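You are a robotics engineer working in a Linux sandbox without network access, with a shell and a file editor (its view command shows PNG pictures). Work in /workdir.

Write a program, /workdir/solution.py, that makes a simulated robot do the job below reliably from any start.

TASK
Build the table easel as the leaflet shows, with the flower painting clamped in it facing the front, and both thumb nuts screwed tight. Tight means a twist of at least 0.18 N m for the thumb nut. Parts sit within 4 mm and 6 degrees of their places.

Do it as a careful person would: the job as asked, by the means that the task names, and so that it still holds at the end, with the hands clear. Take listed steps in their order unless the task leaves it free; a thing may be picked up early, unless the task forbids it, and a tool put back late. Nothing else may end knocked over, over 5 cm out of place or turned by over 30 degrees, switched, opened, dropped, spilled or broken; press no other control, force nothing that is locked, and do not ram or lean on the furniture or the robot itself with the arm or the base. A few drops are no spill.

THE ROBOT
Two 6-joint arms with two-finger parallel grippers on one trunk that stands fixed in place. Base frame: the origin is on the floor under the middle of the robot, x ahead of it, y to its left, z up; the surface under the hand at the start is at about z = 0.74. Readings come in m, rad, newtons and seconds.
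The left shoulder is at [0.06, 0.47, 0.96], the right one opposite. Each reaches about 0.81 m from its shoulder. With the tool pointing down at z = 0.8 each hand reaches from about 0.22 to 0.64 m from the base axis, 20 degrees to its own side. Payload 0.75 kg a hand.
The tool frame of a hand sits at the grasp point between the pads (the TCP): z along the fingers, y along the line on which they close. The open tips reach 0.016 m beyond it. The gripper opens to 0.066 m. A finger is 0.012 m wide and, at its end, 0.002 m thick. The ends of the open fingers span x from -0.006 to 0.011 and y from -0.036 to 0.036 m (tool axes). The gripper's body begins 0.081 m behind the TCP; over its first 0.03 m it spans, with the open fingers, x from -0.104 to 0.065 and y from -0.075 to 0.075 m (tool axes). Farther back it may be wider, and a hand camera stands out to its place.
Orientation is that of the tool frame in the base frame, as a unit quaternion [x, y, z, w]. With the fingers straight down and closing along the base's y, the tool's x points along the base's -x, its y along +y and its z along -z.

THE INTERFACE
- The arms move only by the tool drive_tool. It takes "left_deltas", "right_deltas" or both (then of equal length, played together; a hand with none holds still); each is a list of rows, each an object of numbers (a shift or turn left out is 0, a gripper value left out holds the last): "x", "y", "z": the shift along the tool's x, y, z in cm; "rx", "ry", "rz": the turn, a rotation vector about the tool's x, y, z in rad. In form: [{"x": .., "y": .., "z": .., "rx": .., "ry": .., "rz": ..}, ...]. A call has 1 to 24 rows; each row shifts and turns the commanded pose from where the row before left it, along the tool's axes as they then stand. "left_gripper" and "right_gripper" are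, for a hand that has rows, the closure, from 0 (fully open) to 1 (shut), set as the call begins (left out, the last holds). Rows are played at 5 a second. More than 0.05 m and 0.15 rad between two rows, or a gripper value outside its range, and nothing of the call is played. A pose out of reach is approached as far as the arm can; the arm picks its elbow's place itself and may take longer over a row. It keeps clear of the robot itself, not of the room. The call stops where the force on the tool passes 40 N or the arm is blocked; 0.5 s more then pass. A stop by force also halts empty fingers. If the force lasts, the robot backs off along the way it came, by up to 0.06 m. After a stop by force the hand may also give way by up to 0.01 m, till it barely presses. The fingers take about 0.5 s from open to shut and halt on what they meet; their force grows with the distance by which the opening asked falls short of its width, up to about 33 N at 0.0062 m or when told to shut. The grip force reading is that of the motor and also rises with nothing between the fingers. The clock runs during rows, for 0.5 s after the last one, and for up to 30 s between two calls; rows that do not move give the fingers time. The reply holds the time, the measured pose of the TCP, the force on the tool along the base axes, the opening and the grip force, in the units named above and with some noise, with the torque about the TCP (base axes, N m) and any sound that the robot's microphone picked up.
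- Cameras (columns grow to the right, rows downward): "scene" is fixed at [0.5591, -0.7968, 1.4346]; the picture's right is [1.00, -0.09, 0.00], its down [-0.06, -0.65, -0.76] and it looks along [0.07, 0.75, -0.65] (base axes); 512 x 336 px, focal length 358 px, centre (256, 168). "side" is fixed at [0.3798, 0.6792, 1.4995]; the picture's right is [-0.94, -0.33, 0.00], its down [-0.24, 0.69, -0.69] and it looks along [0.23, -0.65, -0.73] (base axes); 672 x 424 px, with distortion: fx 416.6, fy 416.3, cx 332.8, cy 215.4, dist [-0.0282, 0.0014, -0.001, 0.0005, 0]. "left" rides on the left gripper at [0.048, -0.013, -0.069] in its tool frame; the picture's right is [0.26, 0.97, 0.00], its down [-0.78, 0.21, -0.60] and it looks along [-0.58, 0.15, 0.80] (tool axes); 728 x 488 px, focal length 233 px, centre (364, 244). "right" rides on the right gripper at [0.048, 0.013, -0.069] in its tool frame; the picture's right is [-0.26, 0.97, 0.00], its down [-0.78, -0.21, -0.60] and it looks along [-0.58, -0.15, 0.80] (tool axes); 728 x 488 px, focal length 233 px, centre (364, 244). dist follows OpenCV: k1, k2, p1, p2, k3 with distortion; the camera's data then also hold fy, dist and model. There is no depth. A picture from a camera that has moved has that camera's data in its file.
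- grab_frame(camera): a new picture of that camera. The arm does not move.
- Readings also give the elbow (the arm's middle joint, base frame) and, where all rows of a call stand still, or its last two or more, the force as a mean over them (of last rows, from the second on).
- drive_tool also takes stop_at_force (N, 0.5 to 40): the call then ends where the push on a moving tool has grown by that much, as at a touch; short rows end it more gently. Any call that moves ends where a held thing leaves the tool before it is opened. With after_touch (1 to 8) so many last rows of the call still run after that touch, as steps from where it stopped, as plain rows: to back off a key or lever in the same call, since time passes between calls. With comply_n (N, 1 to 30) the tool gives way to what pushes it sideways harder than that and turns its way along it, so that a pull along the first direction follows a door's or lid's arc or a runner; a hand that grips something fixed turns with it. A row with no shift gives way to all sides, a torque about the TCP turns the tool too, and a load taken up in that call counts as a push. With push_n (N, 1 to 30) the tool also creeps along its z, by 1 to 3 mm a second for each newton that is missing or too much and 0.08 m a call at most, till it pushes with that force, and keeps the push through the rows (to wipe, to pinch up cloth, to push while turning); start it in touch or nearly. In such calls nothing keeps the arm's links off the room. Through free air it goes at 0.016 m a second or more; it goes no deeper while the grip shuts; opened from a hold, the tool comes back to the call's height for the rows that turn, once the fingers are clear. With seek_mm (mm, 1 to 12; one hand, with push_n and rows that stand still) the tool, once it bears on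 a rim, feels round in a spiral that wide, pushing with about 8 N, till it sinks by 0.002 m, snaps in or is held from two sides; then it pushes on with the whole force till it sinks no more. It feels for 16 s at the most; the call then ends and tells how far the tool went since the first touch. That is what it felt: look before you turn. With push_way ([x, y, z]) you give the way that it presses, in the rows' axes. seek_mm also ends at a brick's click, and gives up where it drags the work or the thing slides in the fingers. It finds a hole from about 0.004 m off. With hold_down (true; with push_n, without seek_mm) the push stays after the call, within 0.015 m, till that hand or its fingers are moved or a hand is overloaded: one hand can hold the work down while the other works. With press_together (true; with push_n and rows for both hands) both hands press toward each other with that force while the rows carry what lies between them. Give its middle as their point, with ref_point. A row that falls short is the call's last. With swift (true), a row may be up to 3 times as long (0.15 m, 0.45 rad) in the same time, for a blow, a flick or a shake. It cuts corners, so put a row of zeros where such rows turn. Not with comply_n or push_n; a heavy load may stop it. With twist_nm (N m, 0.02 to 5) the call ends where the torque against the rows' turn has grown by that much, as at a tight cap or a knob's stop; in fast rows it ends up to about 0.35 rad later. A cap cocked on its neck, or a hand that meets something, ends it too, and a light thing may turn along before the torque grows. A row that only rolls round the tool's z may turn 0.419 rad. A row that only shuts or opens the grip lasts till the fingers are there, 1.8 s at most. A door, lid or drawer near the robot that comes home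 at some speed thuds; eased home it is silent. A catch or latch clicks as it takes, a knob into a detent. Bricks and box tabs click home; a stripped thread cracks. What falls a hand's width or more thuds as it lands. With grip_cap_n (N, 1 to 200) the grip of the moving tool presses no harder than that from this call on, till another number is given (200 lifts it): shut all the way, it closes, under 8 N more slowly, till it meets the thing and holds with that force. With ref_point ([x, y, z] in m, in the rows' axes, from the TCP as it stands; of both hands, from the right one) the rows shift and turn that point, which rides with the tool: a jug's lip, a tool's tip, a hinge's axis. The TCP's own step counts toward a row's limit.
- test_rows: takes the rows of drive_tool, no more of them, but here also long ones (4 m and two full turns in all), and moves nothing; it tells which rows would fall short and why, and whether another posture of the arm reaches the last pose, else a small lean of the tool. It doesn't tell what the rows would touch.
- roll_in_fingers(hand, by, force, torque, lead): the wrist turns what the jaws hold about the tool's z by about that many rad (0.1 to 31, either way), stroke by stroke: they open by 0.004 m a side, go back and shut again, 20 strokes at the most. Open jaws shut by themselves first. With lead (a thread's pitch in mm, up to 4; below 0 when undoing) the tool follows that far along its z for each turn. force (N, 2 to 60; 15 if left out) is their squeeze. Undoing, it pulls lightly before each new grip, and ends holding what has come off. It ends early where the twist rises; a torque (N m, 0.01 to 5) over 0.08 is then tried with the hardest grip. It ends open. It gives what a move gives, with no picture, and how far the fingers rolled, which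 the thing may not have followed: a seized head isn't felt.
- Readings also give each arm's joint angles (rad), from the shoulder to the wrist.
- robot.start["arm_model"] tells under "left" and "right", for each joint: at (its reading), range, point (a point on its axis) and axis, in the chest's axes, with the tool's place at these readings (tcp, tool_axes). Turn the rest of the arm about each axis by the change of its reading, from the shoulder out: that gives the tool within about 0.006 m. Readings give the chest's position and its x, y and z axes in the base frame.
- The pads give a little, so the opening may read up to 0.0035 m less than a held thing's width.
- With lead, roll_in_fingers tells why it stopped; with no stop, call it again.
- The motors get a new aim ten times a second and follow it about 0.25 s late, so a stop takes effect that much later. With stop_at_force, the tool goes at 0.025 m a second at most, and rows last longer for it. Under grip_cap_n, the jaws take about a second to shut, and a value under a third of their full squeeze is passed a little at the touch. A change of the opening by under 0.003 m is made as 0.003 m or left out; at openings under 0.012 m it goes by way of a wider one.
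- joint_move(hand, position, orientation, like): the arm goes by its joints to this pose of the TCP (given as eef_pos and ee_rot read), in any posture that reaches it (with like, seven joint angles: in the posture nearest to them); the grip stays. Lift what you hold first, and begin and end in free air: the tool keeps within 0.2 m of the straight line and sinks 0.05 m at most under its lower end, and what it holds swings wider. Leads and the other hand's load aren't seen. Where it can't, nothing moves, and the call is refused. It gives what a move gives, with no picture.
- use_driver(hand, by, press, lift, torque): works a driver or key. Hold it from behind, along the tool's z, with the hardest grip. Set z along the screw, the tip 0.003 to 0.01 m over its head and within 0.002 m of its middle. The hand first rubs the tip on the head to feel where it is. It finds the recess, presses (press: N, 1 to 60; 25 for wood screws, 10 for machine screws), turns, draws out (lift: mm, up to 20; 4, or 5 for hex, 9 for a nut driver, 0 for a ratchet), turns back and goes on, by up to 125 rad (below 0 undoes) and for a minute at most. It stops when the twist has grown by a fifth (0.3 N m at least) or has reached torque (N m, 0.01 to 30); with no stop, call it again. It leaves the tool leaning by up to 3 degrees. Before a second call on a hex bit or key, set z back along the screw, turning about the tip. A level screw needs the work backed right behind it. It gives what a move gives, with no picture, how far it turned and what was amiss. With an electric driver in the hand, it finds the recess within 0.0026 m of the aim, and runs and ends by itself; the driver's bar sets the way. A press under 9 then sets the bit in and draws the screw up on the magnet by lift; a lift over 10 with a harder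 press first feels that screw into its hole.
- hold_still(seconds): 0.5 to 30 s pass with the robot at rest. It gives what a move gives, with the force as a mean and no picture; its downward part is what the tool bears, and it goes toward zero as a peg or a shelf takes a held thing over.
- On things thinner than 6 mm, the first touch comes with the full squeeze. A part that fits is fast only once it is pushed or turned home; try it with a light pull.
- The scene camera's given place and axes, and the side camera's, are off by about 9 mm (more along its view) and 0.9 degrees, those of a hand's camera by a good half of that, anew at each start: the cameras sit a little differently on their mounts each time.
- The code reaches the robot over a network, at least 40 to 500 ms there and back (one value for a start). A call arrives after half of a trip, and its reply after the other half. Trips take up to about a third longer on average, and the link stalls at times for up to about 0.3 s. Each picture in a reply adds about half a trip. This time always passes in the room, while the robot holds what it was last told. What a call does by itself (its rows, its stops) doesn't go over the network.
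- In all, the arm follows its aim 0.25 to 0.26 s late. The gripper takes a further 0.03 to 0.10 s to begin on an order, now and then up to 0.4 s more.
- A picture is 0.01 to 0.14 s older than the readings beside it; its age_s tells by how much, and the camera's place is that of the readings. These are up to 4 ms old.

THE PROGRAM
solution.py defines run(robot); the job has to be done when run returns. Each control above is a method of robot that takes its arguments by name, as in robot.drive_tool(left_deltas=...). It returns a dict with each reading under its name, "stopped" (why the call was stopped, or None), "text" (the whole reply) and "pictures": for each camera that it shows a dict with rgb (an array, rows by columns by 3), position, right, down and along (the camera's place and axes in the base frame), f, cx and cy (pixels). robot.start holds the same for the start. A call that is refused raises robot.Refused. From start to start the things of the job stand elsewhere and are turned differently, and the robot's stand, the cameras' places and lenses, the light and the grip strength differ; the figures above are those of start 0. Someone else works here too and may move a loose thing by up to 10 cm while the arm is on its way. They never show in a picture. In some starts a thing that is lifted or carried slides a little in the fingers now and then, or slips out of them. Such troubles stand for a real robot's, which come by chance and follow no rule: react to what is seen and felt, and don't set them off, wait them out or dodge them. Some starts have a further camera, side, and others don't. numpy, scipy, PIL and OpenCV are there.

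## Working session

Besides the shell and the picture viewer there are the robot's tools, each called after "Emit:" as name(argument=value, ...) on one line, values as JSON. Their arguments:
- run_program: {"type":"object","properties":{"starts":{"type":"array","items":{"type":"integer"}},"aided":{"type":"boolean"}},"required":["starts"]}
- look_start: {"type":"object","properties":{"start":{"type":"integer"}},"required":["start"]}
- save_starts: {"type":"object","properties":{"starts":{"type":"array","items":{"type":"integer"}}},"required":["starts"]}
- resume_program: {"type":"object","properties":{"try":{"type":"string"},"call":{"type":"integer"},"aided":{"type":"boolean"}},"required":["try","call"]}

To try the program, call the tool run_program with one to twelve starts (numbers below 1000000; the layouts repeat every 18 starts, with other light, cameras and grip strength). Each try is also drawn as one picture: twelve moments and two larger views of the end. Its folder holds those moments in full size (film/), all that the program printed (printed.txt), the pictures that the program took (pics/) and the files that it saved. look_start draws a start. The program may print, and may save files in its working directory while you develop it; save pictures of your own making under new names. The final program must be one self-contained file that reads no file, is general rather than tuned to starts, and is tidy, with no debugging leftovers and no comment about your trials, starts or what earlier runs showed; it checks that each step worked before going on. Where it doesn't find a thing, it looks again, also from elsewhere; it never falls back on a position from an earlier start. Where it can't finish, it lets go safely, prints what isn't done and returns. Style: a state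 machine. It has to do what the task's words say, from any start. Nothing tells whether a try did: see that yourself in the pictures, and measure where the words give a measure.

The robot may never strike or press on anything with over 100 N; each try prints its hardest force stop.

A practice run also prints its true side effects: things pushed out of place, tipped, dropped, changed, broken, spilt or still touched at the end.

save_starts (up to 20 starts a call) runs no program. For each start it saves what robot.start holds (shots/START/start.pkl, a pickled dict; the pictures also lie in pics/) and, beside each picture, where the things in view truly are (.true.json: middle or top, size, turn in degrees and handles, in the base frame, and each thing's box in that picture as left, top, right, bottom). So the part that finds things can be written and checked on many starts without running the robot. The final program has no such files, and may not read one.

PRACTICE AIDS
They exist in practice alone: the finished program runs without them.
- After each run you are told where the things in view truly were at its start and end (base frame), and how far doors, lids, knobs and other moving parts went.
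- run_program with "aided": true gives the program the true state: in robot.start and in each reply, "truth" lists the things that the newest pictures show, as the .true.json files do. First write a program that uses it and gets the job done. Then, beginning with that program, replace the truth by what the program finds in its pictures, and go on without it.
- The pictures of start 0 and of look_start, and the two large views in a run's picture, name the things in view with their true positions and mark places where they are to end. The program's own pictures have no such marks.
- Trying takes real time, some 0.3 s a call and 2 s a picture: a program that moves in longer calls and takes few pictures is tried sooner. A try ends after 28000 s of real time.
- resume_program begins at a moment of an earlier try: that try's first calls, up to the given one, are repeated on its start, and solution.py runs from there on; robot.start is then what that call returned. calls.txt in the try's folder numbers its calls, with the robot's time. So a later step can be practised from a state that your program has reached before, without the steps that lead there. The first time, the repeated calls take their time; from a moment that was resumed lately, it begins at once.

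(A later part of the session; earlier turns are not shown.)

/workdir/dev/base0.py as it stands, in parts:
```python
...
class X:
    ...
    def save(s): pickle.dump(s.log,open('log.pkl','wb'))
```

Emit:
run_program(starts=[3,8,10,12,17,9], aided=true)

```text
start 3: the program ran to its end; ended at 2591 s after 1222 calls; force stops 0; side effects: none; picture: runs/047_start3/film.png
truly, at the start (base frame, m): easel upright middle [0.541, -0.294, 0.763], turned -176.0 degrees; stop pin middle [0.486, -0.194, 0.767], turned -117.0 degrees; easel upright middle [0.605, -0.29, 0.763], turned -176.0 degrees; stop pin middle [0.575, -0.14, 0.757], turned 136.0 degrees; easel ledge middle [0.482, 0.268, 0.761], turned -86.0 degrees; flower painting middle [0.678, 0.281, 0.808], turned -86.0 degrees; canvas clamp middle [0.563, 0.274, 0.757], turned -86.0 degrees; head rail middle [0.629, 0.278, 0.755], turned -86.0 degrees; thumb nut middle [0.462, -0.294, 0.756], turned 151.0 degrees; thumb nut middle [0.477, -0.391, 0.756], turned 94.0 degrees; upright board middle [0.533, -0.294, 0.754], turned -86.0 degrees; easel base middle [0.594, -0.005, 0.765], turned -90.0 degrees
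truly, at the end (base frame, m): easel upright middle [0.55, 0.073, 0.875], turned -68.0 degrees; stop pin middle [0.589, -0.04, 0.815], turned 110.0 degrees; easel upright middle [0.594, -0.038, 0.875], turned -69.0 degrees; stop pin middle [0.544, 0.071, 0.815], turned -68.0 degrees; easel ledge middle [0.565, 0.015, 0.834], turned -68.0 degrees; flower painting middle [0.557, 0.012, 0.895], turned -68.0 degrees; canvas clamp middle [0.565, 0.015, 0.958], turned -68.0 degrees; head rail middle [0.571, 0.017, 0.987], turned -68.0 degrees; thumb nut middle [0.594, -0.038, 1.002], turned 55.0 degrees; thumb nut middle [0.549, 0.073, 1.002], turned 159.0 degrees; upright board middle [0.533, -0.294, 0.754], turned -86.0 degrees; rail board middle [0.574, 0.274, 0.754], turned -86.0 degrees
The easel is built and both thumb nuts are tight.

start 8: the program ran to its end; ended at 2680 s after 1222 calls; force stops 0; side effects: none; picture: runs/047_start8/film.png
truly, at the start (base frame, m): easel upright middle [0.453, -0.244, 0.763], turned 178.0 degrees; stop pin middle [0.345, -0.107, 0.757], turned 118.0 degrees; easel upright middle [0.517, -0.247, 0.763], turned 178.0 degrees; stop pin middle [0.553, -0.173, 0.757], turned 151.0 degrees; easel ledge middle [0.341, 0.279, 0.759], turned 90.0 degrees; flower painting middle [0.577, 0.28, 0.808], turned -89.0 degrees; canvas clamp middle [0.462, 0.279, 0.757], turned -89.0 degrees; head rail middle [0.528, 0.28, 0.755], turned -89.0 degrees; thumb nut middle [0.382, -0.266, 0.756], turned 88.0 degrees; thumb nut middle [0.392, -0.351, 0.756], turned 60.0 degrees; easel base middle [0.494, 0.045, 0.765], turned -90.0 degrees; upright board middle [0.445, -0.243, 0.754], turned -92.0 degrees; rail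 board middle [0.472, 0.279, 0.754], turned -89.0 degrees; violet print cap middle [0.659, 0.185, 0.746], turned -90.0 degrees; white bottle cap middle [0.659, -0.019, 0.746], turned 77.0 degrees; violet bottle cap middle [0.631, -0.084, 0.746], turned -21.0 degrees
truly, at the end (base frame, m): easel upright middle [0.489, 0.106, 0.876], turned -74.0 degrees; stop pin middle [0.517, -0.01, 0.815], turned 101.0 degrees; easel upright middle [0.523, -0.009, 0.876], turned -74.0 degrees; stop pin middle [0.484, 0.104, 0.815], turned -76.0 degrees; easel ledge middle [0.499, 0.046, 0.834], turned -74.0 degrees; flower painting middle [0.489, 0.044, 0.894], turned -74.0 degrees; canvas clamp middle [0.498, 0.046, 0.958], turned -74.0 degrees; head rail middle [0.505, 0.048, 0.987], turned -74.0 degrees; thumb nut middle [0.521, -0.009, 1.002], turned 96.0 degrees; thumb nut middle [0.488, 0.105, 1.002], turned -31.0 degrees; rail board middle [0.472, 0.279, 0.754], turned -89.0 degrees; upright board middle [0.445, -0.243, 0.754], turned -92.0 degrees; cork ring middle [0.659, 0.355, 0.744], turned 90.0 degrees; cork ring middle [0.644, 0.275, 0.744], turned 90.0 degrees; peg picture board middle [0.694, -0.415, 0.754], turned -90.0 degrees
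see_pin: the stop pin does not show in its hole
The easel is built and both thumb nuts are tight.

start 10: the program ran to its end; ended at 2574 s after 1137 calls; force stops 0; side effects: none; picture: runs/047_start10/film.png
truly, at the start (base frame, m): easel upright middle [0.443, -0.295, 0.763], turned -172.0 degrees; stop pin middle [0.464, -0.129, 0.757], turned 75.0 degrees; easel upright middle [0.507, -0.286, 0.763], turned -172.0 degrees; stop pin middle [0.532, -0.241, 0.757], turned 173.0 degrees; easel ledge middle [0.38, 0.303, 0.761], turned -92.0 degrees; flower painting middle [0.576, 0.296, 0.808], turned -92.0 degrees; canvas clamp middle [0.447, 0.304, 0.757], turned -92.0 degrees; head rail middle [0.527, 0.298, 0.755], turned -92.0 degrees; thumb nut middle [0.359, -0.325, 0.756], turned -137.0 degrees; thumb nut middle [0.387, -0.396, 0.756], turned 98.0 degrees; upright board middle [0.435, -0.295, 0.754], turned -82.0 degrees; easel base middle [0.494, -0.005, 0.765], turned -90.0 degrees; rail board middle [0.471, 0.3, 0.754], turned -92.0 degrees; violet bottle cap middle [0.631, -0.134, 0.746], turned -21.0 degrees; violet print cap middle [0.659, 0.135, 0.746], turned -90.0 degrees; white bottle cap middle [0.659, -0.069, 0.746], turned 77.0 degrees
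truly, at the end (base frame, m): easel upright middle [0.482, 0.07, 0.876], turned -69.0 degrees; easel upright middle [0.525, -0.041, 0.876], turned -69.0 degrees; stop pin middle [0.518, -0.044, 0.814], turned 110.0 degrees; easel ledge middle [0.497, 0.012, 0.834], turned -69.0 degrees; flower painting middle [0.488, 0.009, 0.895], turned -69.0 degrees; canvas clamp middle [0.496, 0.011, 0.958], turned -69.0 degrees; head rail middle [0.503, 0.014, 0.987], turned -69.0 degrees; thumb nut middle [0.524, -0.042, 1.002], turned 122.0 degrees; thumb nut middle [0.481, 0.07, 1.002], turned -22.0 degrees; upright board middle [0.435, -0.295, 0.754], turned -82.0 degrees; rail board middle [0.471, 0.3, 0.754], turned -92.0 degrees; cork ring middle [0.659, 0.305, 0.744], turned 90.0 degrees; cork ring middle [0.644, 0.225, 0.744], turned 90.0 degrees; peg picture board middle [0.694, -0.465, 0.754], turned -90.0 degrees
The easel is built and both thumb nuts are tight.

start 12: the program ran to its end; ended at 2863 s after 1386 calls; force stops 0; side effects: none; picture: runs/047_start12/film.png
truly, at the start (base frame, m): easel upright middle [0.516, -0.196, 0.763], turned -178.0 degrees; stop pin middle [0.4, -0.057, 0.757], turned -5.0 degrees; easel upright middle [0.58, -0.195, 0.763], turned -178.0 degrees; stop pin middle [0.455, -0.237, 0.765], turned -160.0 degrees; easel ledge middle [0.428, 0.352, 0.761], turned -96.0 degrees; flower painting middle [0.623, 0.332, 0.808], turned -96.0 degrees; canvas clamp middle [0.508, 0.344, 0.757], turned -96.0 degrees; head rail middle [0.574, 0.337, 0.755], turned -96.0 degrees; thumb nut middle [0.437, -0.189, 0.756], turned 115.0 degrees; thumb nut middle [0.424, -0.291, 0.756], turned 18.0 degrees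; upright board middle [0.508, -0.196, 0.754], turned -88.0 degrees; easel base middle [0.544, 0.095, 0.765], turned -90.0 degrees; violet bottle cap middle [0.681, -0.034, 0.746], turned -21.0 degrees
truly, at the end (base frame, m): easel upright middle [0.532, 0.152, 0.876], turned -78.0 degrees; stop pin middle [0.526, 0.151, 0.815], turned -78.0 degrees; easel upright middle [0.556, 0.035, 0.875], turned -79.0 degrees; stop pin middle [0.549, 0.034, 0.815], turned -76.0 degrees; easel ledge middle [0.537, 0.092, 0.834], turned -78.0 degrees; flower painting middle [0.529, 0.09, 0.895], turned -78.0 degrees; canvas clamp middle [0.537, 0.092, 0.958], turned -78.0 degrees; head rail middle [0.545, 0.094, 0.987], turned -78.0 degrees; thumb nut middle [0.557, 0.035, 1.002], turned 31.0 degrees; thumb nut middle [0.533, 0.152, 1.002], turned -154.0 degrees; rail board middle [0.519, 0.343, 0.754], turned -96.0 degrees; upright board middle [0.508, -0.196, 0.754], turned -88.0 degrees; cork ring middle [0.694, 0.325, 0.744], turned 90.0 degrees; easel base middle [0.539, 0.093, 0.765], turned -78.0 degrees; cork ring middle [0.709, 0.405, 0.744], turned 90.0 degrees
check: the painting is not in its place
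check: the painting is not in its place
The easel is built and both thumb nuts are tight.

start 17: the program ran to its end; ended at 3162 s after 1534 calls; force stops 0; side effects: none; picture: runs/047_start17/film.png
truly, at the start (base frame, m): easel upright middle [0.515, -0.232, 0.763], turned 178.0 degrees; stop pin middle [0.446, -0.212, 0.765], turned 174.0 degrees; easel upright middle [0.579, -0.234, 0.763], turned 178.0 degrees; stop pin middle [0.399, -0.279, 0.757], turned -80.0 degrees; easel ledge middle [0.433, 0.303, 0.761], turned -93.0 degrees; flower painting middle [0.629, 0.291, 0.808], turned -93.0 degrees; canvas clamp middle [0.514, 0.298, 0.757], turned -93.0 degrees; head rail middle [0.58, 0.294, 0.755], turned -93.0 degrees; thumb nut middle [0.452, -0.301, 0.756], turned -138.0 degrees; thumb nut middle [0.441, -0.367, 0.756], turned 104.0 degrees; easel base middle [0.544, 0.045, 0.765], turned -90.0 degrees; upright board middle [0.507, -0.231, 0.754], turned -92.0 degrees; rail board middle [0.525, 0.298, 0.754], turned -93.0 degrees
truly, at the end (base frame, m): easel upright middle [0.509, 0.096, 0.876], turned -66.0 degrees; stop pin middle [0.552, -0.015, 0.815], turned 113.0 degrees; easel upright middle [0.558, -0.013, 0.876], turned -66.0 degrees; stop pin middle [0.504, 0.094, 0.815], turned 112.0 degrees; easel ledge middle [0.527, 0.039, 0.834], turned -66.0 degrees; flower painting middle [0.516, 0.035, 0.895], turned -67.0 degrees; canvas clamp middle [0.526, 0.038, 0.958], turned -66.0 degrees; head rail middle [0.533, 0.042, 0.987], turned -66.0 degrees; thumb nut middle [0.556, -0.013, 1.002], turned -120.0 degrees; thumb nut middle [0.508, 0.096, 1.002], turned 89.0 degrees; rail board middle [0.524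, 0.298, 0.754], turned -94.0 degrees; upright board middle [0.507, -0.231, 0.754], turned -92.0 degrees; cork ring middle [0.709, 0.355, 0.744], turned 90.0 degrees; cork ring middle [0.694, 0.275, 0.744], turned 90.0 degrees
enter: the stop pin does not enter
enter: the stop pin does not enter
The easel is built and both thumb nuts are tight.

start 9: the program ran to its end; ended at 3322 s after 1521 calls; force stops 0; side effects: none; picture: runs/047_start9/film.png
truly, at the start (base frame, m): easel upright middle [0.551, -0.247, 0.763], turned -177.0 degrees; stop pin middle [0.505, -0.123, 0.765], turned 23.0 degrees; easel upright middle [0.615, -0.244, 0.763], turned -177.0 degrees; stop pin middle [0.649, -0.205, 0.757], turned 13.0 degrees; easel ledge middle [0.459, 0.276, 0.761], turned -76.0 degrees; flower painting middle [0.666, 0.317, 0.808], turned -91.0 degrees; canvas clamp middle [0.551, 0.319, 0.757], turned -91.0 degrees; head rail middle [0.617, 0.318, 0.755], turned -91.0 degrees; thumb nut middle [0.476, -0.264, 0.756], turned 35.0 degrees; thumb nut middle [0.47, -0.329, 0.756], turned 157.0 degrees; upright board middle [0.543, -0.247, 0.754], turned -87.0 degrees; easel base middle [0.594, 0.045, 0.765], turned -90.0 degrees; rail board middle [0.561, 0.319, 0.754], turned -91.0 degrees
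truly, at the end (base frame, m): easel upright middle [0.553, 0.101, 0.876], turned -65.0 degrees; stop pin middle [0.547, 0.098, 0.815], turned 109.0 degrees; easel upright middle [0.604, -0.007, 0.876], turned -65.0 degrees; stop pin middle [0.598, -0.01, 0.815], turned -60.0 degrees; easel ledge middle [0.572, 0.044, 0.834], turned -65.0 degrees; flower painting middle [0.562, 0.038, 0.894], turned -65.0 degrees; canvas clamp middle [0.57, 0.043, 0.958], turned -65.0 degrees; head rail middle [0.577, 0.046, 0.987], turned -65.0 degrees; thumb nut middle [0.602, -0.008, 1.002], turned -56.0 degrees; thumb nut middle [0.551, 0.1, 1.002], turned -130.0 degrees; rail board middle [0.561, 0.319, 0.754], turned -91.0 degrees; upright board middle [0.543, -0.247, 0.754], turned -87.0 degrees
The easel is built and both thumb nuts are tight.
```

```bash
cd /workdir; cp -r src src_v3; for s in 3 8 9 10 12 17; do echo "--- $s"; grep -E "^(==|[0-9]+ +==)|TROUBLE|END" runs/047_start$s/log.txt | grep -E "take|TROUBLE|END|grip_nut|press_pin|seek|draw_base" | sed 's/  */ /g' | awk '{printf "%s | ", $0}' | sed 's/== //g' | cut -c1-1500; echo; done
```

```text
--- 3
[1222] END None setbacks 0 t=2590 cpu 158 | 

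--- 8
[918] TROUBLE the stop pin does not show in its hole | [1222] END None setbacks 1 t=2679 cpu 163 | 

--- 9
[1521] END None setbacks 0 t=3322 cpu 183 | 

--- 10
[1137] END None setbacks 0 t=2574 cpu 161 | 

--- 12
[597] TROUBLE the painting is not in its place | [641] TROUBLE the painting is not in its place | [1386] END None setbacks 2 t=2862 cpu 188 | 

--- 17
[520] TROUBLE the stop pin does not enter | [672] TROUBLE the stop pin does not enter | [1534] END None setbacks 2 t=3161 cpu 199 | 
```

```bash
cd /workdir && for s in 9 17 12; do echo "--- $s"; grep -E "==|TROUBLE|END" runs/047_start$s/log.txt | grep -E "take|TROUBLE|END|grip_nut|press_pin|seek|draw_base|set_down" | sed 's/  */ /g; s/== //; s/t=//' | awk '{printf "%s | ", $0}' | cut -c1-1800; echo; done
```

```text
--- 9
[59] draw_base0 186 | [87] draw_base0 277 | [121] take0 346 | [230] take1 504 | [297] take2 625 | [385] take3 782 | [474] take4 953 | [559] take5 1094 | [574] set_down5 1129 | [586] take5 1163 | [650] take6 1309 | [717] take7 1428 | [773] take8 1525 | [784] set_down8 1559 | [811] take8 1656 | [855] grip_nut9 1739 | [957] press_pin9 2039 | [986] press_pin9 2123 | [1011] grip_nut9 2191 | [1052] take9 2290 | [1090] grip_nut10 2363 | [1173] grip_nut10 2557 | [1371] grip_nut10 2978 | [1521] END None setbacks 0 3322 cpu 183 | 

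--- 17
[62] draw_base0 201 | [94] take0 296 | [194] take1 442 | [305] take2 603 | [365] take3 733 | [520] TROUBLE the stop pin does not enter | [672] TROUBLE the stop pin does not enter | [676] set_down3 1115 | [683] draw_base3 1141 | [725] take3 1258 | [790] take4 1417 | [878] take5 1559 | [954] take6 1730 | [1016] take7 1835 | [1074] take8 1936 | [1131] grip_nut9 2070 | [1241] press_pin9 2387 | [1281] take9 2517 | [1322] grip_nut10 2602 | [1448] grip_nut10 2924 | [1534] END None setbacks 2 3161 cpu 199 | 

--- 12
[63] draw_base0 183 | [95] take0 281 | [162] take1 384 | [263] take2 520 | [379] take3 686 | [445] take4 805 | [536] take5 935 | [597] TROUBLE the painting is not in its place | [615] take5 1114 | [641] TROUBLE the painting is not in its place | [645] take5 1178 | [670] take6 1227 | [739] take7 1335 | [808] take8 1467 | [817] set_down8 1493 | [833] take8 1543 | [875] grip_nut9 1631 | [950] press_pin9 1858 | [983] press_pin9 1939 | [1008] grip_nut9 2004 | [1048] take9 2101 | [1103] grip_nut10 2184 | [1174] press_pin10 2346 | [1209] grip_nut10 2443 | [1346] press_pin10 2742 | [1386] END None setbacks 2 2862 cpu 188 | 
```

```bash
cd /workdir && awk -F'[][]' '$2>=545 && $2<=690' runs/047_start12/log.txt | grep -v "^\[[0-9]*\] *  in " | cut -c1-170 | sed 's/  */ /g' | head -70
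```

```text
[545] confirm [0.0, 0.89]
[545] reach painting 0.89 [-0.1 1. -0.1] [-0.8 0.6 -0.6 -0.6 0. 0.1]
[552] at grasp [ 0.8 1.9 -0.8 -0.3 -0.1 0. ]
[553] shut 14.3 20.1
[555] hold [0.98] 200 [ 0.4 1.1 -0.4 0.6 0.1 0. ]
[556] == carry5 t=967
[557] glance 0.77 [ 1.3 -0.2 0.4]
[557] carry 0.52 0 [ -41.7 39.6 46.8 -4.2 79.6 -155.9]
[563] == align5 t=994
[565] see [10.2 1.8 33. 0.7 -0.1 -0.2] ba70/240 le74/254 up58/9 up85/65 st63/8 st60/7 pa72/302 14.3
[569] see [ 0.5 1. 17. 0.3 0.3 -0.5] ba78/253 le81/158 up33/3 up74/47 st63/8 st72/8 pa77/292 14.3
[570] == enter5 t=997
[576] see [-0.8 -1. 2.1 -0.2 -0.6 -0.3] ba78/253 le80/159 up79/59 st50/5 st60/7 pa47/191 14.3
[576] == insert5 t=1003
[582] == release5 t=1010
[584] == check5 t=1014
[586] locate painting 0 0.7 230 [ 1.1 -3.6 -3.1 -0.2 -0.6 0.4]
[596] locate painting 0 0.82 235 [ 0.5 -5.5 -0.5 -0. -1.2 0.3]
[597] TROUBLE the painting is not in its place
[597] == recover5 t=1052
[600] sight [0.65, 0.65, 0.65]
[600] easel [522.2 81.3 739.5 0.2 -0.2 24.9] [ 0.4 0.6 -1.5 0.2 -0.2 -0.1]
[601] == choose5 t=1060
[601] == see_pin5 t=1060
[607] sight [0.79]
[607] pin 1 right 0.86 0.5 [-10.1 -8.5 2.5] ([1.1], ([0.519, 0.076], -65.0))
[610] == choose5 t=1098
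[610] == see_pin5 t=1098
[613] sight [0.65, 0.66, 0.65]
[613] pin -1 right 0.78 0.25 [-10.9 -10.9 0.7] ([1.4], ([0.519, 0.076], -65.0))
[615] == choose5 t=1114
[615] plan painting left 1.23 inf 0 [ 0. 0. 105.] [ 0.4 -0.9 0.3 -0.9 -0.4 -0. 0.1 -0.2 -1. ]
[615] == take5 t=1114
[619] confirm [0.0, 0.75, 0.73]
[619] reach painting 0.75 [ 1.5 -0.5 0.8] [ 2. -0.4 4.8 -2.4 0.3 -0.2]
[622] confirm [0.0, 0.65, 0.6]
[622] reach painting 0.65 [-1.6 2.5 -2.8] [-2.2 1.2 -3.2 1.1 0.2 -0. ]
[626] at grasp [ 0.6 -0.1 0.3 -0.1 0.2 -0. ]
[627] shut 14.3 20.3
[627] == insert5 t=1136
[629] == release5 t=1139
[631] == check5 t=1143
[632] locate painting 0 0.69 183 [ 0.4 -0.1 11.9 0.5 1. -0.3]
[640] locate painting 0 0.89 273 [ 0.6 -4.4 -0.3 -0.1 -2. 0.5]
[641] TROUBLE the painting is not in its place
[641] == recover5 t=1170
[644] sight [0.66, 0.66, 0.66]
[644] easel [522.3 80.8 740.1 -0. -0. 24.8] [-0.3 0.3 -1. -0. 0.1 -0.3]
[645] == choose5 t=1178
[645] plan painting left 1.4 inf 0 [ 0. -25. 105.] [ 0.4 -0.8 0.5 -0.9 -0.4 -0.1 0.3 -0.4 -0.9]
[645] == take5 t=1178
[649] confirm [0.0, 0.84]
[649] reach painting 0.84 [ 1.3 1.3 -1.6] [ 2. 1.2 -2.8 0.1 0.5 0.1]
[651] confirm [0.0, 0.55, 0.53]
[651] reach painting 0.55 [ 0.2 -0.2 -0.2] [ 0.7 -0.6 -1.1 0.7 0.7 -0.4]
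[656] at grasp [-0. -0.3 0.4 0.1 -0. 0.1]
[657] shut 14.3 19.6
[657] == insert5 t=1201
[659] == release5 t=1204
[661] == check5 t=1207
[662] locate painting 0 0.66 200 [ 0.9 0.3 -1.4 1.6 -0.6 -0.1]
[665] == choose6 t=1218
[665] == spot6 t=1218
[669] spot clamp 1.04 [-0.9 0.5 -0.4] 0.46
[670] == choose6 t=1227
[670] plan clamp left 1.12 inf 0 [-7.5 0. 11. ] [-0.1 -0.9 0.5 -1. 0.1 -0. -0. -0.5 -0.9]
[670] == take6 t=1227
[673] confirm [0.0, 0.98]
[673] reach clamp 0.98 [-0.2 0.3 -0.1] [-1.4 0.1 -0.7 -0.2 -0.3 0.1]
[676] confirm [0.0, 0.98]
```

```bash
cd /workdir && cat dev/u6.py; python dev/u6.py 047_start12 "flower painting" 560 665 | head -30; sed -n 1,200p src/f_parts.py
```

```text
exec(open('/workdir/dev/off.py').read())
R=replies(sys.argv[1]); name=sys.argv[2].replace('_',' ')
for n in range(int(sys.argv[3]),int(sys.argv[4])):
    T=R[n][2].get('truth'); T=(T['things'] if isinstance(T,dict) else T) or []
    if R[n][0]!='grab_frame': continue
    b=[x for x in T if x['name']=='easel base']
    for x in T:
        if name in x['name']: print(n,x['centre'],x['yaw'],x['tilt'],b and ((np.array(x['centre'])-b[0]['centre'])@about(2,(b[0]['yaw']+90)*DEG)/MM,b[0]['yaw']))
563 [0.494, 0.06, 0.927] -65.0 2 (array([-29.4,  -3.9, 162. ]), -65.0)
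564 [0.494, 0.06, 0.927] -65.0 2 (array([-29.4,  -3.9, 162. ]), -65.0)
565 [0.494, 0.06, 0.927] -65.0 2 (array([-29.4,  -3.9, 162. ]), -65.0)
568 [0.51, 0.067, 0.912] -65.0 2 (array([-12. ,  -4.4, 147. ]), -65.0)
569 [0.51, 0.067, 0.912] -65.0 2 (array([-12. ,  -4.4, 147. ]), -65.0)
575 [0.51, 0.066, 0.899] -65.0 2 (array([-12.4,  -5.3, 134. ]), -65.0)
576 [0.51, 0.066, 0.899] -65.0 2 (array([-12.4,  -5.3, 134. ]), -65.0)
585 [0.511, 0.066, 0.895] -65.0 1 (array([-11.5,  -5.7, 130. ]), -65.0)
586 [0.511, 0.066, 0.895] -65.0 1 (array([-11.5,  -5.7, 130. ]), -65.0)
591 [0.511, 0.066, 0.895] -65.0 1 (array([-11.5,  -5.7, 130. ]), -65.0)
596 [0.511, 0.066, 0.895] -65.0 1 (array([-11.5,  -5.7, 130. ]), -65.0)
600 [0.511, 0.066, 0.895] -65.0 1 (array([-11.5,  -5.7, 130. ]), -65.0)
607 [0.511, 0.066, 0.895] -65.0 1 (array([-11.5,  -5.7, 130. ]), -65.0)
613 [0.511, 0.066, 0.895] -65.0 1 (array([-11.5,  -5.7, 130. ]), -65.0)
619 [0.511, 0.066, 0.895] -65.0 1 (array([-11.5,  -5.7, 130. ]), -65.0)
622 [0.511, 0.066, 0.895] -65.0 1 (array([-11.5,  -5.7, 130. ]), -65.0)
632 [0.51, 0.067, 0.895] -65.0 2 (array([-12. ,  -4.4, 130. ]), -65.0)
635 [0.51, 0.067, 0.895] -65.0 2 (array([-12. ,  -4.4, 130. ]), -65.0)
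640 [0.51, 0.067, 0.895] -65.0 2 (array([-12. ,  -4.4, 130. ]), -65.0)
644 [0.51, 0.067, 0.895] -65.0 2 (array([-12. ,  -4.4, 130. ]), -65.0)
649 [0.51, 0.067, 0.895] -65.0 2 (array([-12. ,  -4.4, 130. ]), -65.0)
651 [0.51, 0.067, 0.895] -65.0 2 (array([-12. ,  -4.4, 130. ]), -65.0)
662 [0.509, 0.07, 0.895] -65.0 1 (array([-11.6,  -1.2, 130. ]), -65.0)


# ---------------------------------------------------------------- the kit (mm; x to the back, y to the left, z up)

SPAN = 60  # from the easel's middle to each upright


def slotted(x, half_length, z, hole, middle=0):
    """A bar along y with a rectangular hole for each upright."""
    near, far = max(x[0], middle - hole[0]), middle + hole[0]
    inner, outer = SPAN - hole[1], SPAN + hole[1]
    sides = [box(part, (-half_length, half_length), z) for part in ((x[0], near), (far, x[1])) if part[0] < part[1]]
    return sides + [box((near, far), y, z) for y in ((-half_length, -outer), (-inner, inner), (outer, half_length))]


BASE = Shape([box((-75, 65), (-100, 100), (0, 21))] + slotted((-20, 20), 100, (21, 51), (7.15, 11.15)))
UPRIGHT = Shape([stack([(0, 5.2, 9.2), (3, 7, 11), (225.3, 7, 11), (232, 3.6, 7.5)]),
                 rod([(232, 2.8), (253.5, 2.8), (255, 1.6)], STEEL),
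                 rod([(-7.02, 2.9), (7.02, 2.9)], HOLE, (0, 67), axis=0)])
PIN = Shape([rod([(0, 1.5), (2.5, 2.6), (18, 2.6)], STEEL), rod([(18, 6.5), (32.4, 6.5), (34, 5.3)], RED)], 0.5 * MM)
LEDGE = Shape(slotted((-33, 18), 105, (0, 14), (7.45, 11.45)) + slotted((-6, 18), 105, (14, 26), (7.45, 11.45))
              + [box((-33, -24.5), (-105, 105), (14, 26))])
PAINTING = Shape([box((-7.5, 7.5), (-85, 85), (0, 120), WHITE)])
CLAMP = Shape(slotted((-33, 18), 83, (6, 18), (7.4, 11.4)) + slotted((-5.8, 18), 83, (0, 6), (7.4, 11.4))
              + [box((-33, -28.2), (-83, 83), (0, 6))])
RAIL = Shape([box((-11, 11), (-83, 83), (0, 14))]
             + [rod([(-0.02, 3.3), (14.02, 3.3)], HOLE, (0, s * SPAN)) for s in (-1, 1)])
NUT = Shape([rod([(0, 12.7), (1.5, 14.3), (14.3, 14.3), (17, 11.7)], KNOB, sides=32)], 0.5 * MM)
UPRIGHT_BOARD = Shape([box((-100, 100), (-140, 140), (0, 8), BOARD), box((-85, -45), (25, 135), (8, 28))]
                      + [box((-15, 95), (y - 5, y + 5), (8, 16)) for y in (-70, 90)])
RAIL_BOARD = Shape([box((-122, 122), (-115, 115), (0, 8), BOARD)]
                   + [box((x - 4, x + 4), (y - 8, y + 8), (8, 26)) for x in (92.5, 117.5) for y in (-60, 60)])
IN_HOLDER = pose(np.array([105, 0, 8]) * MM)  # the painting on the rail board

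PLAY = {UPRIGHT: (0.2, 0.2, 0.2, 0.3, 0.3, 0.5), PIN: (0.5, 0.5, 1, 1.5, 1.5, 0.5), LEDGE: (0.3, 0.3, 0.7, 0.5, 1.5, 0.3),
        PAINTING: (1, 2, 0.7, 0.5, 1, 0.5), CLAMP: (0.25, 0.25, 1, 0.5, 1.5, 0.3), RAIL: (0.25, 0.25, 0.3, 0.3, 1, 0.3),
        NUT: (0.5, 0.5, 0.7, 1, 1, 0.5)}  # of each built part in its place, in mm and degrees
FLAT, ON_FRONT, ON_SIDE, OVERTURNED = np.eye(4), turn(Y, np.pi / 2), turn(X, np.pi / 2), turn(Y, np.pi)


def spins(count):
    return [turn(Z, 2 * np.pi * k / count) for k in range(count)]


def grips(points, closing, width, middle=0, axis=1):
    """Places for the fingers; one is the poorer the farther it lies from the middle of the part's long axis."""
    return [(point, closing, width, abs(point[axis] - middle) / 60) for point in points]


class Fit:
    """How a part goes home, in mm.

    Short of home by way it is clear of everything, at mouth it must be within gate of its line, and once it is depth
    farther in it is guided. The hand's aim may lead it by push. It cannot be pushed farther than to seat,
    and may be let go once it is near that.
    """

    def __init__(self, way, mouth, depth, gate, push, seat=0, near=2.5):
        self.way, self.mouth, self.depth, self.gate, self.push = np.array([way, mouth, depth, gate, push]) * MM
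        self.seat, self.near = seat * MM, near * MM


class Part(Body):
    """A thing of the job: what it looks like, how it can lie, where it can be held and which turns leave it alike.

    Once built it sits on a side of the easel, still out from home, and twisted by one of those turns.
    A loose part may be sure (just seen from nearby), lodged (stuck on its way home) or lost (last is where it was).
    """

    def __init__(self, name, shape, material, rests, grips=(), alike=spins(1), fit=None):
        super().__init__(name, shape)
        self.material, self.rests, self.grips, self.alike = material, rests, grips, np.array(alike)
        self.leans = (0,) if len(alike) > 2 else (0, -4, 4, -8, 8, -12, 12, -16, 16)
        self.halves = 1 if shape in (RAIL, PAINTING) else 2
        self.fit, self.built, self.side, self.out, self.twist = fit, False, 0, 0.0, np.eye(4)
        self.play = PLAY.get(shape)
        self.sure, self.lodged, self.last, self.origin, self.hunches, self.seen = False, False, None, None, [], -np.inf

    def lose(self):
        self.last = self.last if self.T is None else self.middle()
        self.T, self.built, self.sure, self.lodged = None, False, False, False

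    def radius(self):
        return norm(self.shape.high - self.shape.low) / 2


class World:
    def __init__(self):
        self.base = Part('base', BASE, WOOD, [FLAT], grips([(0, y, 38) for y in (-84, -35, 0, 35, 84)], X, 40))
        self.boards = [Part('upright board', UPRIGHT_BOARD, BOARD, [FLAT]),
                       Part('rail board', RAIL_BOARD, BOARD, [FLAT])]
        holds = [hold for closing, width in ((Y, 22), (X, 14))
                 for hold in grips([(0, 0, z) for z in (110, 130, 150, 170)], closing, width, 120, 2)]
        self.uprights = [Part('upright', UPRIGHT, WOOD, [ON_FRONT, ON_SIDE], holds, spins(2), Fit(43.5, 43.5, 5, 1.6, 12))
                         for _ in range(2)]
        self.pins = [Part('stop pin', PIN, RED, [ON_FRONT, FLAT, OVERTURNED], grips([(0, 0, 27)], Y, 13), spins(36),
                          Fit(18, 18, 3, 1.2, 3, near=8)) for _ in range(2)]
        holds = grips([(-7.5, y, 14) for y in (-92, -84, 0, 84, 92)], X, 51)
        self.ledge = Part('ledge', LEDGE, WOOD, [FLAT], holds, fit=Fit(181.5, 158.5, 8, 2.5, 8))
        holds = grips([(0, y, 105) for y in (0, 25, -25, 38, -38, 80, -80)], X, 15)
        self.painting = Part('painting', PAINTING, WHITE, [FLAT], holds, fit=Fit(12, 12, 4, 2.0, 5))
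        holds = grips([(-7.5, y, 11) for y in range(-75, 76, 15)], X, 51)
        self.clamp = Part('clamp', CLAMP, WOOD, [FLAT], holds, fit=Fit(53.5, 30.5, 8, 2.5, 8))
        holds = grips([(0, y, 10) for y in range(-75, 76, 15)], X, 22)
        self.rail = Part('head rail', RAIL, WOOD, [FLAT], holds, spins(2), Fit(23, 23, 4, 1.3, 6))
        self.nuts = [Part('thumb nut', NUT, KNOB, [FLAT, OVERTURNED, ON_FRONT], grips([(0, 0, 11)], Y, 28.4), spins(36),
                          Fit(9, 9, 1, 1.2, 3, seat=6.2)) for _ in range(2)]
        self.parts = [self.base, self.painting, self.boards[0], self.ledge, self.clamp, *self.uprights, self.rail,
                      self.boards[1], *self.pins, *self.nuts]
        self.home = None  # the base's pose at the start

    def worktop(self):
        """Corners of the part of the table that the kit takes up."""
        return np.vstack([apply(self.home, BASE.corners)] + [b.corners() for b in self.boards if b.T is not None])

    def easel(self):
        return [self.base] + [p for p in self.parts if p.built]

    def rebuild(self):
        """Put the built parts where the base's pose says."""
        for part in sorted(self.easel()[1:], key=lambda p: p not in self.uprights):
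            part.T = None if self.base.T is None else self.place(part, part.side, part.out) @ part.twist

    def easel_slacks(self, doubt, unsure=None):
        """The easel may shift on the table, its frame may lean in the sockets, and each part has play in its place."""
        base, easel, lean = self.base, self.easel(), np.eye(4)
        flat = pose([*base.T[:2, 3], TABLE_Z], about(2, heading(base.T[:3, 0])))
        slacks = [Slack(easel, (2 * doubt, 2 * doubt, 1.5, 0.3, 0.3, doubt), anchor=flat)]
        if self.ledge.built:
            frame = self.between_uprights(20)
            lean = frame @ inv(base.T @ pose(Z * 27.5 * MM))
            slacks.append(Slack(easel[1:], (0.2, 0.2, 0.2, 0.6, 0.6, 0.5), frame, inv(lean) @ easel[1].T))
        for part in easel[1:]:
            play = (1.5, 1.5, 5, 2, 2, 2) if part is unsure else part.play
            if part in self.uprights and self.clamp.built:
                play = (0.1, 0.1, 0.2, 0.05, 0.15, 0.5)
            home = self.place(part, part.side, part.out) @ part.twist
            slacks.append(Slack([part], play, part.T @ inv(part.twist), lean @ home if part in self.uprights else home))
        return slacks

    def known(self):
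        return [p for p in self.parts if p.T is not None]

    def overlaps(self, part):
        """Whether the part's middle lies within another thing."""
        return any(p.shape.distance(apply(inv(p.T), [part.middle()]))[0] < -1 * MM
                   for p in self.known() if p is not part)

    def room(self, part, T):
        """The least distance from a part at pose T to the loose things."""
        return min((min(p.shape.distance(apply(inv(p.T) @ T, part.shape.hull)).min(),
                        part.shape.distance(apply(inv(T) @ p.T, p.shape.hull)).min())
                    for p in self.known() if p is not part and not p.built), default=1.0)

    def floor(self, points, but):
        """The height of what lies under some points."""
        above = points.mean(0) + 10 * Z
        below = [p for p in self.known() if p is not but and p.T[2, 3] < TABLE_Z + 0.04]
        return max(TABLE_Z, above[2] - cast(below, above, unit(points - above))[0].min())

    def lay(self, part, xy, R):
        """Set a part's pose to rest, turned by R, with its middle over xy."""
        part.T = pose(R=R)
        part.T = shifted(part.T, np.r_[xy, 0] - part.middle())
        long = np.linalg.svd(part.shape.corners - part.shape.corners.mean(0))[2][0]
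        line = part.middle() + np.linspace(-0.4, 0.4, 41)[:, None] * (R @ long) * np.ptp(part.shape.corners @ long)
        floor = TABLE_Z if part is self.base or part in self.boards else self.floor(line, part)
        part.T = shifted(part.T, Z * (floor - part.corners()[:, 2].min()))

    def between_uprights(self, height):
        """The frame midway between the uprights, so many mm above their feet."""
        a, b = sorted((apply(u.T, Z * height * MM) for u in self.uprights), key=lambda p: p @ self.base.T[:3, 1])
        y = unit(b - a)
        x = unit(np.cross(y, sum(u.T[:3, 2] for u in self.uprights)))
        return pose((a + b) / 2, np.column_stack([x, y, np.cross(x, y)]))

    def upright_at(self, side):
        """The pose of the built upright on one side (1 left, -1 right), with its x to the back."""
        T = max((u.T for u in self.uprights if u.built), key=lambda T: side * T[:3, 3] @ self.base.T[:3, 1])
        return T @ turn(Z, np.pi * (T[:3, 0] @ self.base.T[:3, 0] < 0))

    def place(self, part, side, out=0.0):
        """A part's pose when it is still out (in m) short of home on its way in."""
        if part in self.uprights:
            return self.base.T @ pose(np.array([0, side * SPAN, 7.5]) * MM + Z * out)
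        if part in self.pins:
            return self.upright_at(side) @ pose(np.array([11, 0, 67]) * MM - X * out, about(1, -np.pi / 2))
        if part in self.nuts:
            return self.upright_at(side) @ pose(Z * (246 * MM + out))
        if part is self.painting:
            high = out / MM  # it comes from the front, and its foot slides down the uprights into the channel
            back, tilt = 0.5 * ramp(high, 3, 9) - 2 * max(high - 19, 0) - 14.4, 0.7 + 1.8 * ramp(high, 0, 8)
            return self.between_uprights(87.5 + high) @ pose(X * back * MM, about(1, -tilt * DEG))
        return self.between_uprights({self.ledge: 73.5, self.clamp: 201.5, self.rail: 232}[part] + out / MM)
```

```bash
cd /workdir && ls runs/047_start12/*.jpg | awk -F/ '{print $3}' | awk -F_ '$1>=550 && $1<=665' | tr '\n' ' '; python - <<'E'
from PIL import Image
a=Image.open('/workdir/runs/047_start12/0569_see.jpg'); print(a.size); a.thumbnail((1500,900)); a.save('/tmp/v.png')
E
```

```text
0565_see.jpg 0569_see.jpg 0576_see.jpg 0586_check.jpg 0596_recheck.jpg 0607_pin.jpg 0613_pin.jpg 0619_reach.jpg 0622_reach.jpg 0632_check.jpg 0640_recheck.jpg 0649_reach.jpg 0651_reach.jpg 0662_check.jpg (2880, 1440)
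```

View /tmp/v.png

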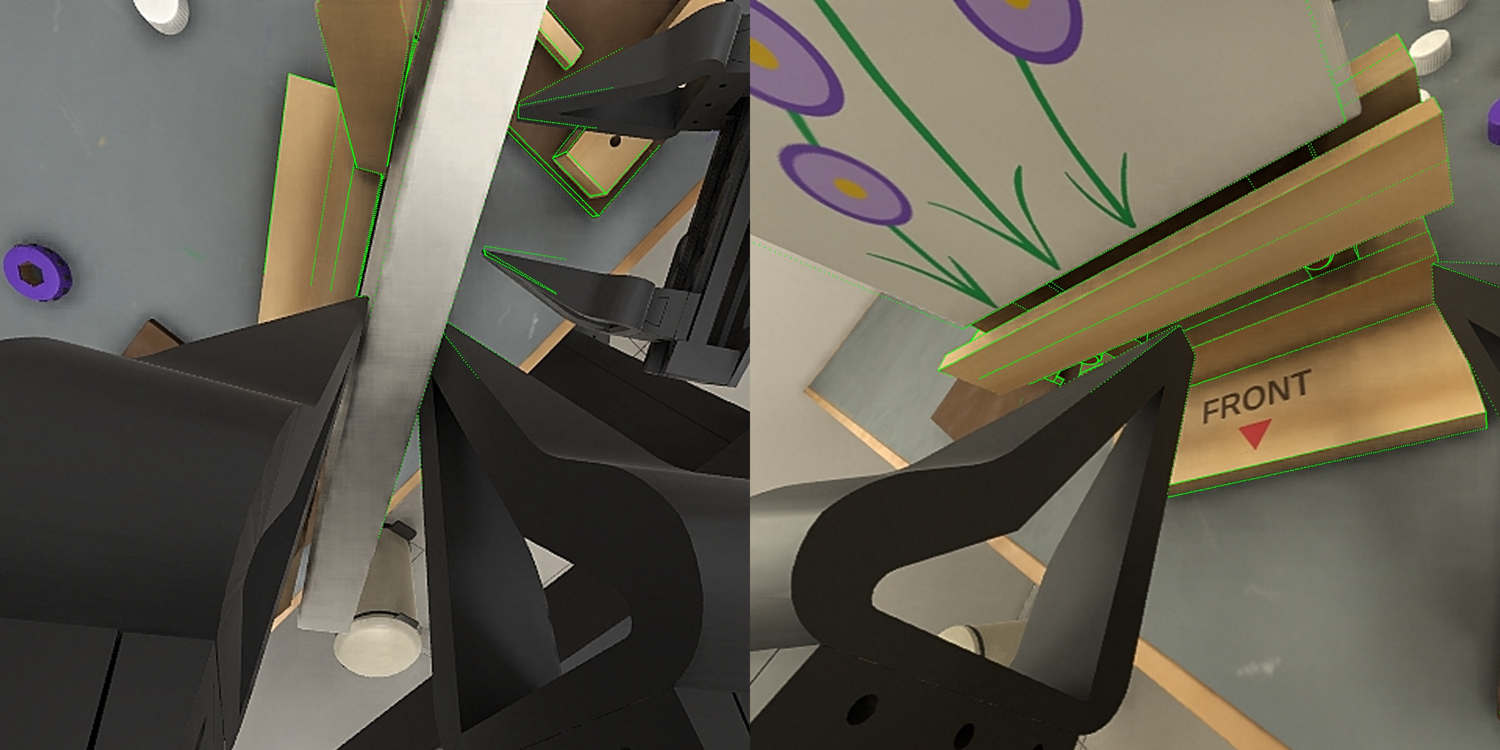

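```bash
cd /workdir && python - <<'E'
from PIL import Image
a=Image.open('/workdir/runs/047_start12/0569_see.jpg').crop((2380,0,2880,400)).resize((750,600))
b=Image.open('/workdir/runs/047_start12/0596_recheck.jpg'); print(b.size)
b=b.resize((b.width//2,b.height//2))
im=Image.new('RGB',(max(750,b.width),600+b.height)); im.paste(a,(0,0)); im.paste(b,(0,600)); im.save('/tmp/v.png')
E
cat src/d_vision.py
```

```text
(2912, 976)


# ---------------------------------------------------------------- pictures

TABLE_Z = 0.74
MIX = np.array([[1 / 3, 1 / 3, 1 / 3], [0.9, 0, -0.9], [0.6, -1.2, 0.6]], np.float32)
UNITS = np.array([MM] * 3 + [DEG] * 3)


def camera_pose(picture):
    axes = np.column_stack([picture['right'], picture['down'], picture['along']])
    return pose(picture['position'], Rotation.from_matrix(axes).as_matrix())


class View:
    """A picture with its camera's pose T (x right, y down, z along) and what rides in front of that camera."""

    def __init__(self, picture, T, gain):
        self.rgb, self.T, self.gain = picture['rgb'], T, gain
        self.f, self.centre = picture['f'], np.array([picture['cx'] - 0.5, picture['cy'] - 0.5])
        self.size = np.array(self.rgb.shape[1::-1])
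        self.riders, self.others = [], []

    def colours(self):
        return self.rgb.astype(np.float32) * self.gain.astype(np.float32)

    @cached_property
    def image(self):
        return cv2.transform(self.colours(), MIX)

    def grippers(self):
        return [Body(b.name, b.shape, self.T @ b.T) for b in self.riders] + self.others

    def project(self, points):
        c = apply(inv(self.T), points)
        return c[..., :2] / np.maximum(c[..., 2:], 1e-4) * self.f + self.centre, c[..., 2]

    def rays(self, pixels):
        return unit(np.c_[(pixels - self.centre) / self.f, np.ones(len(pixels))]) @ self.T[:3, :3].T

    def inside(self, pixels, margin=3):
        return np.all((pixels > margin) & (pixels < self.size - 1 - margin), axis=-1)


def sample(image, pixels):
    p = pixels.astype(np.float32)
    return cv2.remap(image, p[..., 0], p[..., 1], cv2.INTER_LINEAR, borderMode=cv2.BORDER_REPLICATE)


def cast(bodies, origin, rays):
    """Cast rays at bodies and the table: distance, expected colour, material, number of the body."""
    down = rays[:, 2] < -1e-3
    far = np.where(down, (TABLE_Z - 4 * MM - origin[2]) / np.where(down, rays[:, 2], -1), np.inf)
    material, up = np.where(far < 0.6, TABLE, UNKNOWN), np.ones(len(rays))
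    which = np.full(len(rays), -1)
    for number, body in enumerate(bodies):
        t, n, m = body.shape.cast(apply(inv(body.T), origin), rays @ body.T[:3, :3])
        hit = t < far
        far[hit], material[hit], up[hit], which[hit] = t[hit], m[hit], n[hit] @ body.T[2, :3], number
    shade = np.interp(up, [-1, 0, 1], [0.35, 0.6, 1.0])
    return far, (COLOURS[material] * shade[:, None]) @ MIX.T, material, which


class Outline:
    """Points on the edges of one body that should show in a view, with the change of colour across them."""

    def __init__(self, view, body, world, spacing=3.0, most=200, clear=1.6):
        shape, eye, bodies = body.shape, view.T[:3, 3], world + view.grippers()
        places = apply(body.T, shape.points)
        pixel, depth = view.project(places)
        along = view.project(apply(body.T, shape.points + shape.steps))[0] - pixel
        facing = np.einsum('nij,nj->ni', shape.normals, apply(inv(body.T), eye) - shape.points) > 0
        keep = (depth > 0.02) & view.inside(pixel) & np.where(shape.smooth, facing.sum(1) == 1, facing.any(1))
        run = np.cumsum(np.linalg.norm(along, axis=1) * keep)
        i = np.flatnonzero(keep & (np.diff(np.floor(run / max(spacing, run[-1] / (4 * most))), prepend=0) > 0))
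        i = i[cast(bodies, eye, view.rays(pixel[i]))[0] > np.linalg.norm(places[i] - eye, axis=1) - 0.7 * MM]
        normal = unit(along[i]) @ np.array([[0, 1], [-1, 0]])
        beside = pixel[i] + np.array([-clear, -0.15, 0.15, clear])[:, None, None] * normal
        _, colour, material, _ = cast(bodies, eye, view.rays(beside.reshape(-1, 2)))
        colour, material = colour.reshape(4, -1, 3), material.reshape(4, -1)
        change = colour[2] - colour[1]
        stray = np.linalg.norm(colour[0] - colour[1], axis=1) + np.linalg.norm(colour[3] - colour[2], axis=1)
        size = np.linalg.norm(change, axis=1)
        grey = np.isin(material[1:3], (TABLE, UNKNOWN, STEEL))
        change[grey.any(0) & np.isin(material[1:3], (WOOD, RED)).any(0), 0] *= 0.3
        good = np.flatnonzero((size > 22) & (stray < 0.7 * size) & ~grey.all(0))
        good = good[np.unique(np.linspace(0, len(good) - 1, min(most, len(good))).astype(int))]
        self.view, self.body, self.points = view, body, shape.points[i[good]]
        self.normal, self.change = normal[good], change[good]

    def __len__(self):
        return len(self.points)

    def match(self, reach):
        """Look up to reach pixels across each edge for it; sets target and strength."""
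        pixel = self.view.project(apply(self.body.T, self.points))[0]
        offsets = np.arange(-np.ceil(reach) - 2, np.ceil(reach) + 2.1, 0.5)
        along = self.normal @ np.array([[0, 1], [-1, 0]])
        line = pixel[:, None] + offsets[:, None] * self.normal[:, None]
        profile = sum(sample(self.view.image, line + k * along[:, None]) for k in (-1, 0, 1)) / 3
        slope = (profile[:, 4:] - profile[:, :-4] + profile[:, 3:-1] - profile[:, 1:-3]) / 1.5
        offsets = offsets[2:-2]
        size = np.linalg.norm(self.change, axis=1)
        response = np.einsum('nkc,nc->nk', slope, self.change / size[:, None])
        peak = (response[:, 1:-1] >= response[:, :-2]) & (response[:, 1:-1] > response[:, 2:])
        fair = response[:, 1:-1] > 0.45 * np.linalg.norm(slope[:, 1:-1], axis=2)
        worth = np.minimum(response[:, 1:-1], 0.7 * size[:, None]) * np.exp(-0.7 * (offsets[1:-1] / reach) ** 2)
        worth = worth * (peak & fair)
        k, rows = worth.argmax(1) + 1, np.arange(len(pixel))
        a, b, c = (response[rows, k + d] for d in (-1, 0, 1))
        offset = offsets[k] + 0.25 * np.clip((a - c) / np.minimum(a - 2 * b + c, -1e-6), -1, 1)
        self.target = pixel + offset[:, None] * self.normal
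        self.strength = np.clip(b / 25, 0.3, 1) * ((worth.max(1) > 0) & (b > np.maximum(6, 0.1 * size)))

    def misfit(self):
        """Distances from the targets in pixels, the points, and the distances' slopes by the points' places."""
        places = apply(self.body.T, self.points)
        c = apply(inv(self.view.T), places)
        z = np.maximum(c[:, 2:], 1e-3)
        r = np.sum((c[:, :2] / z * self.view.f + self.view.centre - self.target) * self.normal, axis=1)
        g = np.c_[self.normal, -np.sum(self.normal * c[:, :2], axis=1) / z[:, 0]] * self.view.f / z
        return r, places, g @ self.view.T[:3, :3].T


class Slack:
    """Bodies or views that may move as one, by about sigma (mm, degrees) along and about the axes of a frame.

    The anchor is where the first of them is expected; without one, that is where it stands.
    """

    def __init__(self, members, sigma, frame=None, anchor=None):
        self.members, self.sigma = members, np.repeat(sigma, 6 // len(sigma)) * UNITS
        frame = members[0].T if frame is None else frame
        self.frame = frame if anchor is None else anchor @ inv(members[0].T) @ frame
        self.x = gap(inv(self.frame) @ frame, np.eye(4))

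    def now(self):
        return self.frame @ pose(self.x[:3], rot(self.x[3:]))

    def move(self, x):
        before, self.x = inv(self.now()), x
        step = self.now() @ before
        for member in self.members:
            member.T = tidy(step @ member.T)

    def slopes(self, places, gradients):
        axes = self.frame[:3, :3]
        return np.c_[gradients @ axes, np.cross(places - apply(self.frame, self.x[:3]), gradients) @ axes]


def fit(views, bodies, slacks, world, reaches=(7, 5, 3, 2)):
    """Use the slack till the bodies' edges lie on the pictures' edges. Gives each body's (share found, points)."""
    prior = np.concatenate([s.sigma for s in slacks]) ** -2.0
    for reach in reaches:
        outlines = [o for o in (Outline(v, b, world) for v in views for b in bodies) if len(o) > 2]
        for o in outlines:
            o.match(reach)
        for _ in range(4):
            x = np.concatenate([s.x for s in slacks])
            H, g = np.diag(prior), prior * x
            for o in outlines:
                r, places, gradients = o.misfit()
                sides = [(o.body in s.members) - (o.view in s.members) for s in slacks]
                J = np.hstack([side * s.slopes(places, gradients) if side else np.zeros((len(r), 6))
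                               for side, s in zip(sides, slacks)])
                weighted = J.T * (o.strength / (1 + (r / (0.25 * reach)) ** 2))
                H, g = H + weighted @ J, g + weighted @ r
            for s, new in zip(slacks, (x - np.linalg.solve(H, g)).reshape(-1, 6)):
                s.move(new)
    spread = np.linalg.inv(H)
    for k, s in enumerate(slacks):
        s.spread = spread[6 * k:6 * k + 6, 6 * k:6 * k + 6]
    hits = {b: np.concatenate([[]] + [(np.abs(o.misfit()[0]) < 1) & (o.strength > 0) for o in outlines if o.body is b])
            for b in bodies}
    return {b: (h.sum() / (len(h) + 3), len(h)) for b, h in hits.items()}


def hunt(views, slack, world, blurs=(4.0, 2.5, 1.5), tries=1500):
    """A wide random search within the slack for the place where the edges show best."""
    dice, spread = np.random.default_rng(0), 1.0
    for blur in blurs:
        outlines = [o for o in (Outline(v, b, world, 5.0, 50) for v in views for b in slack.members) if len(o) > 2]
        xs = slack.x + dice.normal(size=(tries, 6)) * slack.sigma * spread * np.linspace(0, 1.3, tries)[:, None] ** 0.4
        turns, score = Rotation.from_rotvec(xs[:, 3:]).as_matrix(), np.zeros(tries)
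        for o in outlines:
            local = apply(inv(slack.now()) @ o.body.T, o.points)
            pixels = o.view.project(apply(slack.frame, local @ turns.transpose(0, 2, 1) + xs[:, None, :3]))[0]
            image, step = cv2.GaussianBlur(o.view.image, (0, 0), blur), o.normal * blur
            response = np.sum((sample(image, pixels + step) - sample(image, pixels - step)) * o.change, axis=2)
            score += np.clip(response / (0.45 * np.sum(o.change ** 2, axis=1)), -0.3, 1).sum(1)
        count = sum(map(len, outlines))
        slack.move(xs[np.argmax(score / (count + 1) - 0.004 * np.sum((xs / slack.sigma) ** 2, axis=1))])
        spread *= 0.4
    return score.max() / (count + 5)
```

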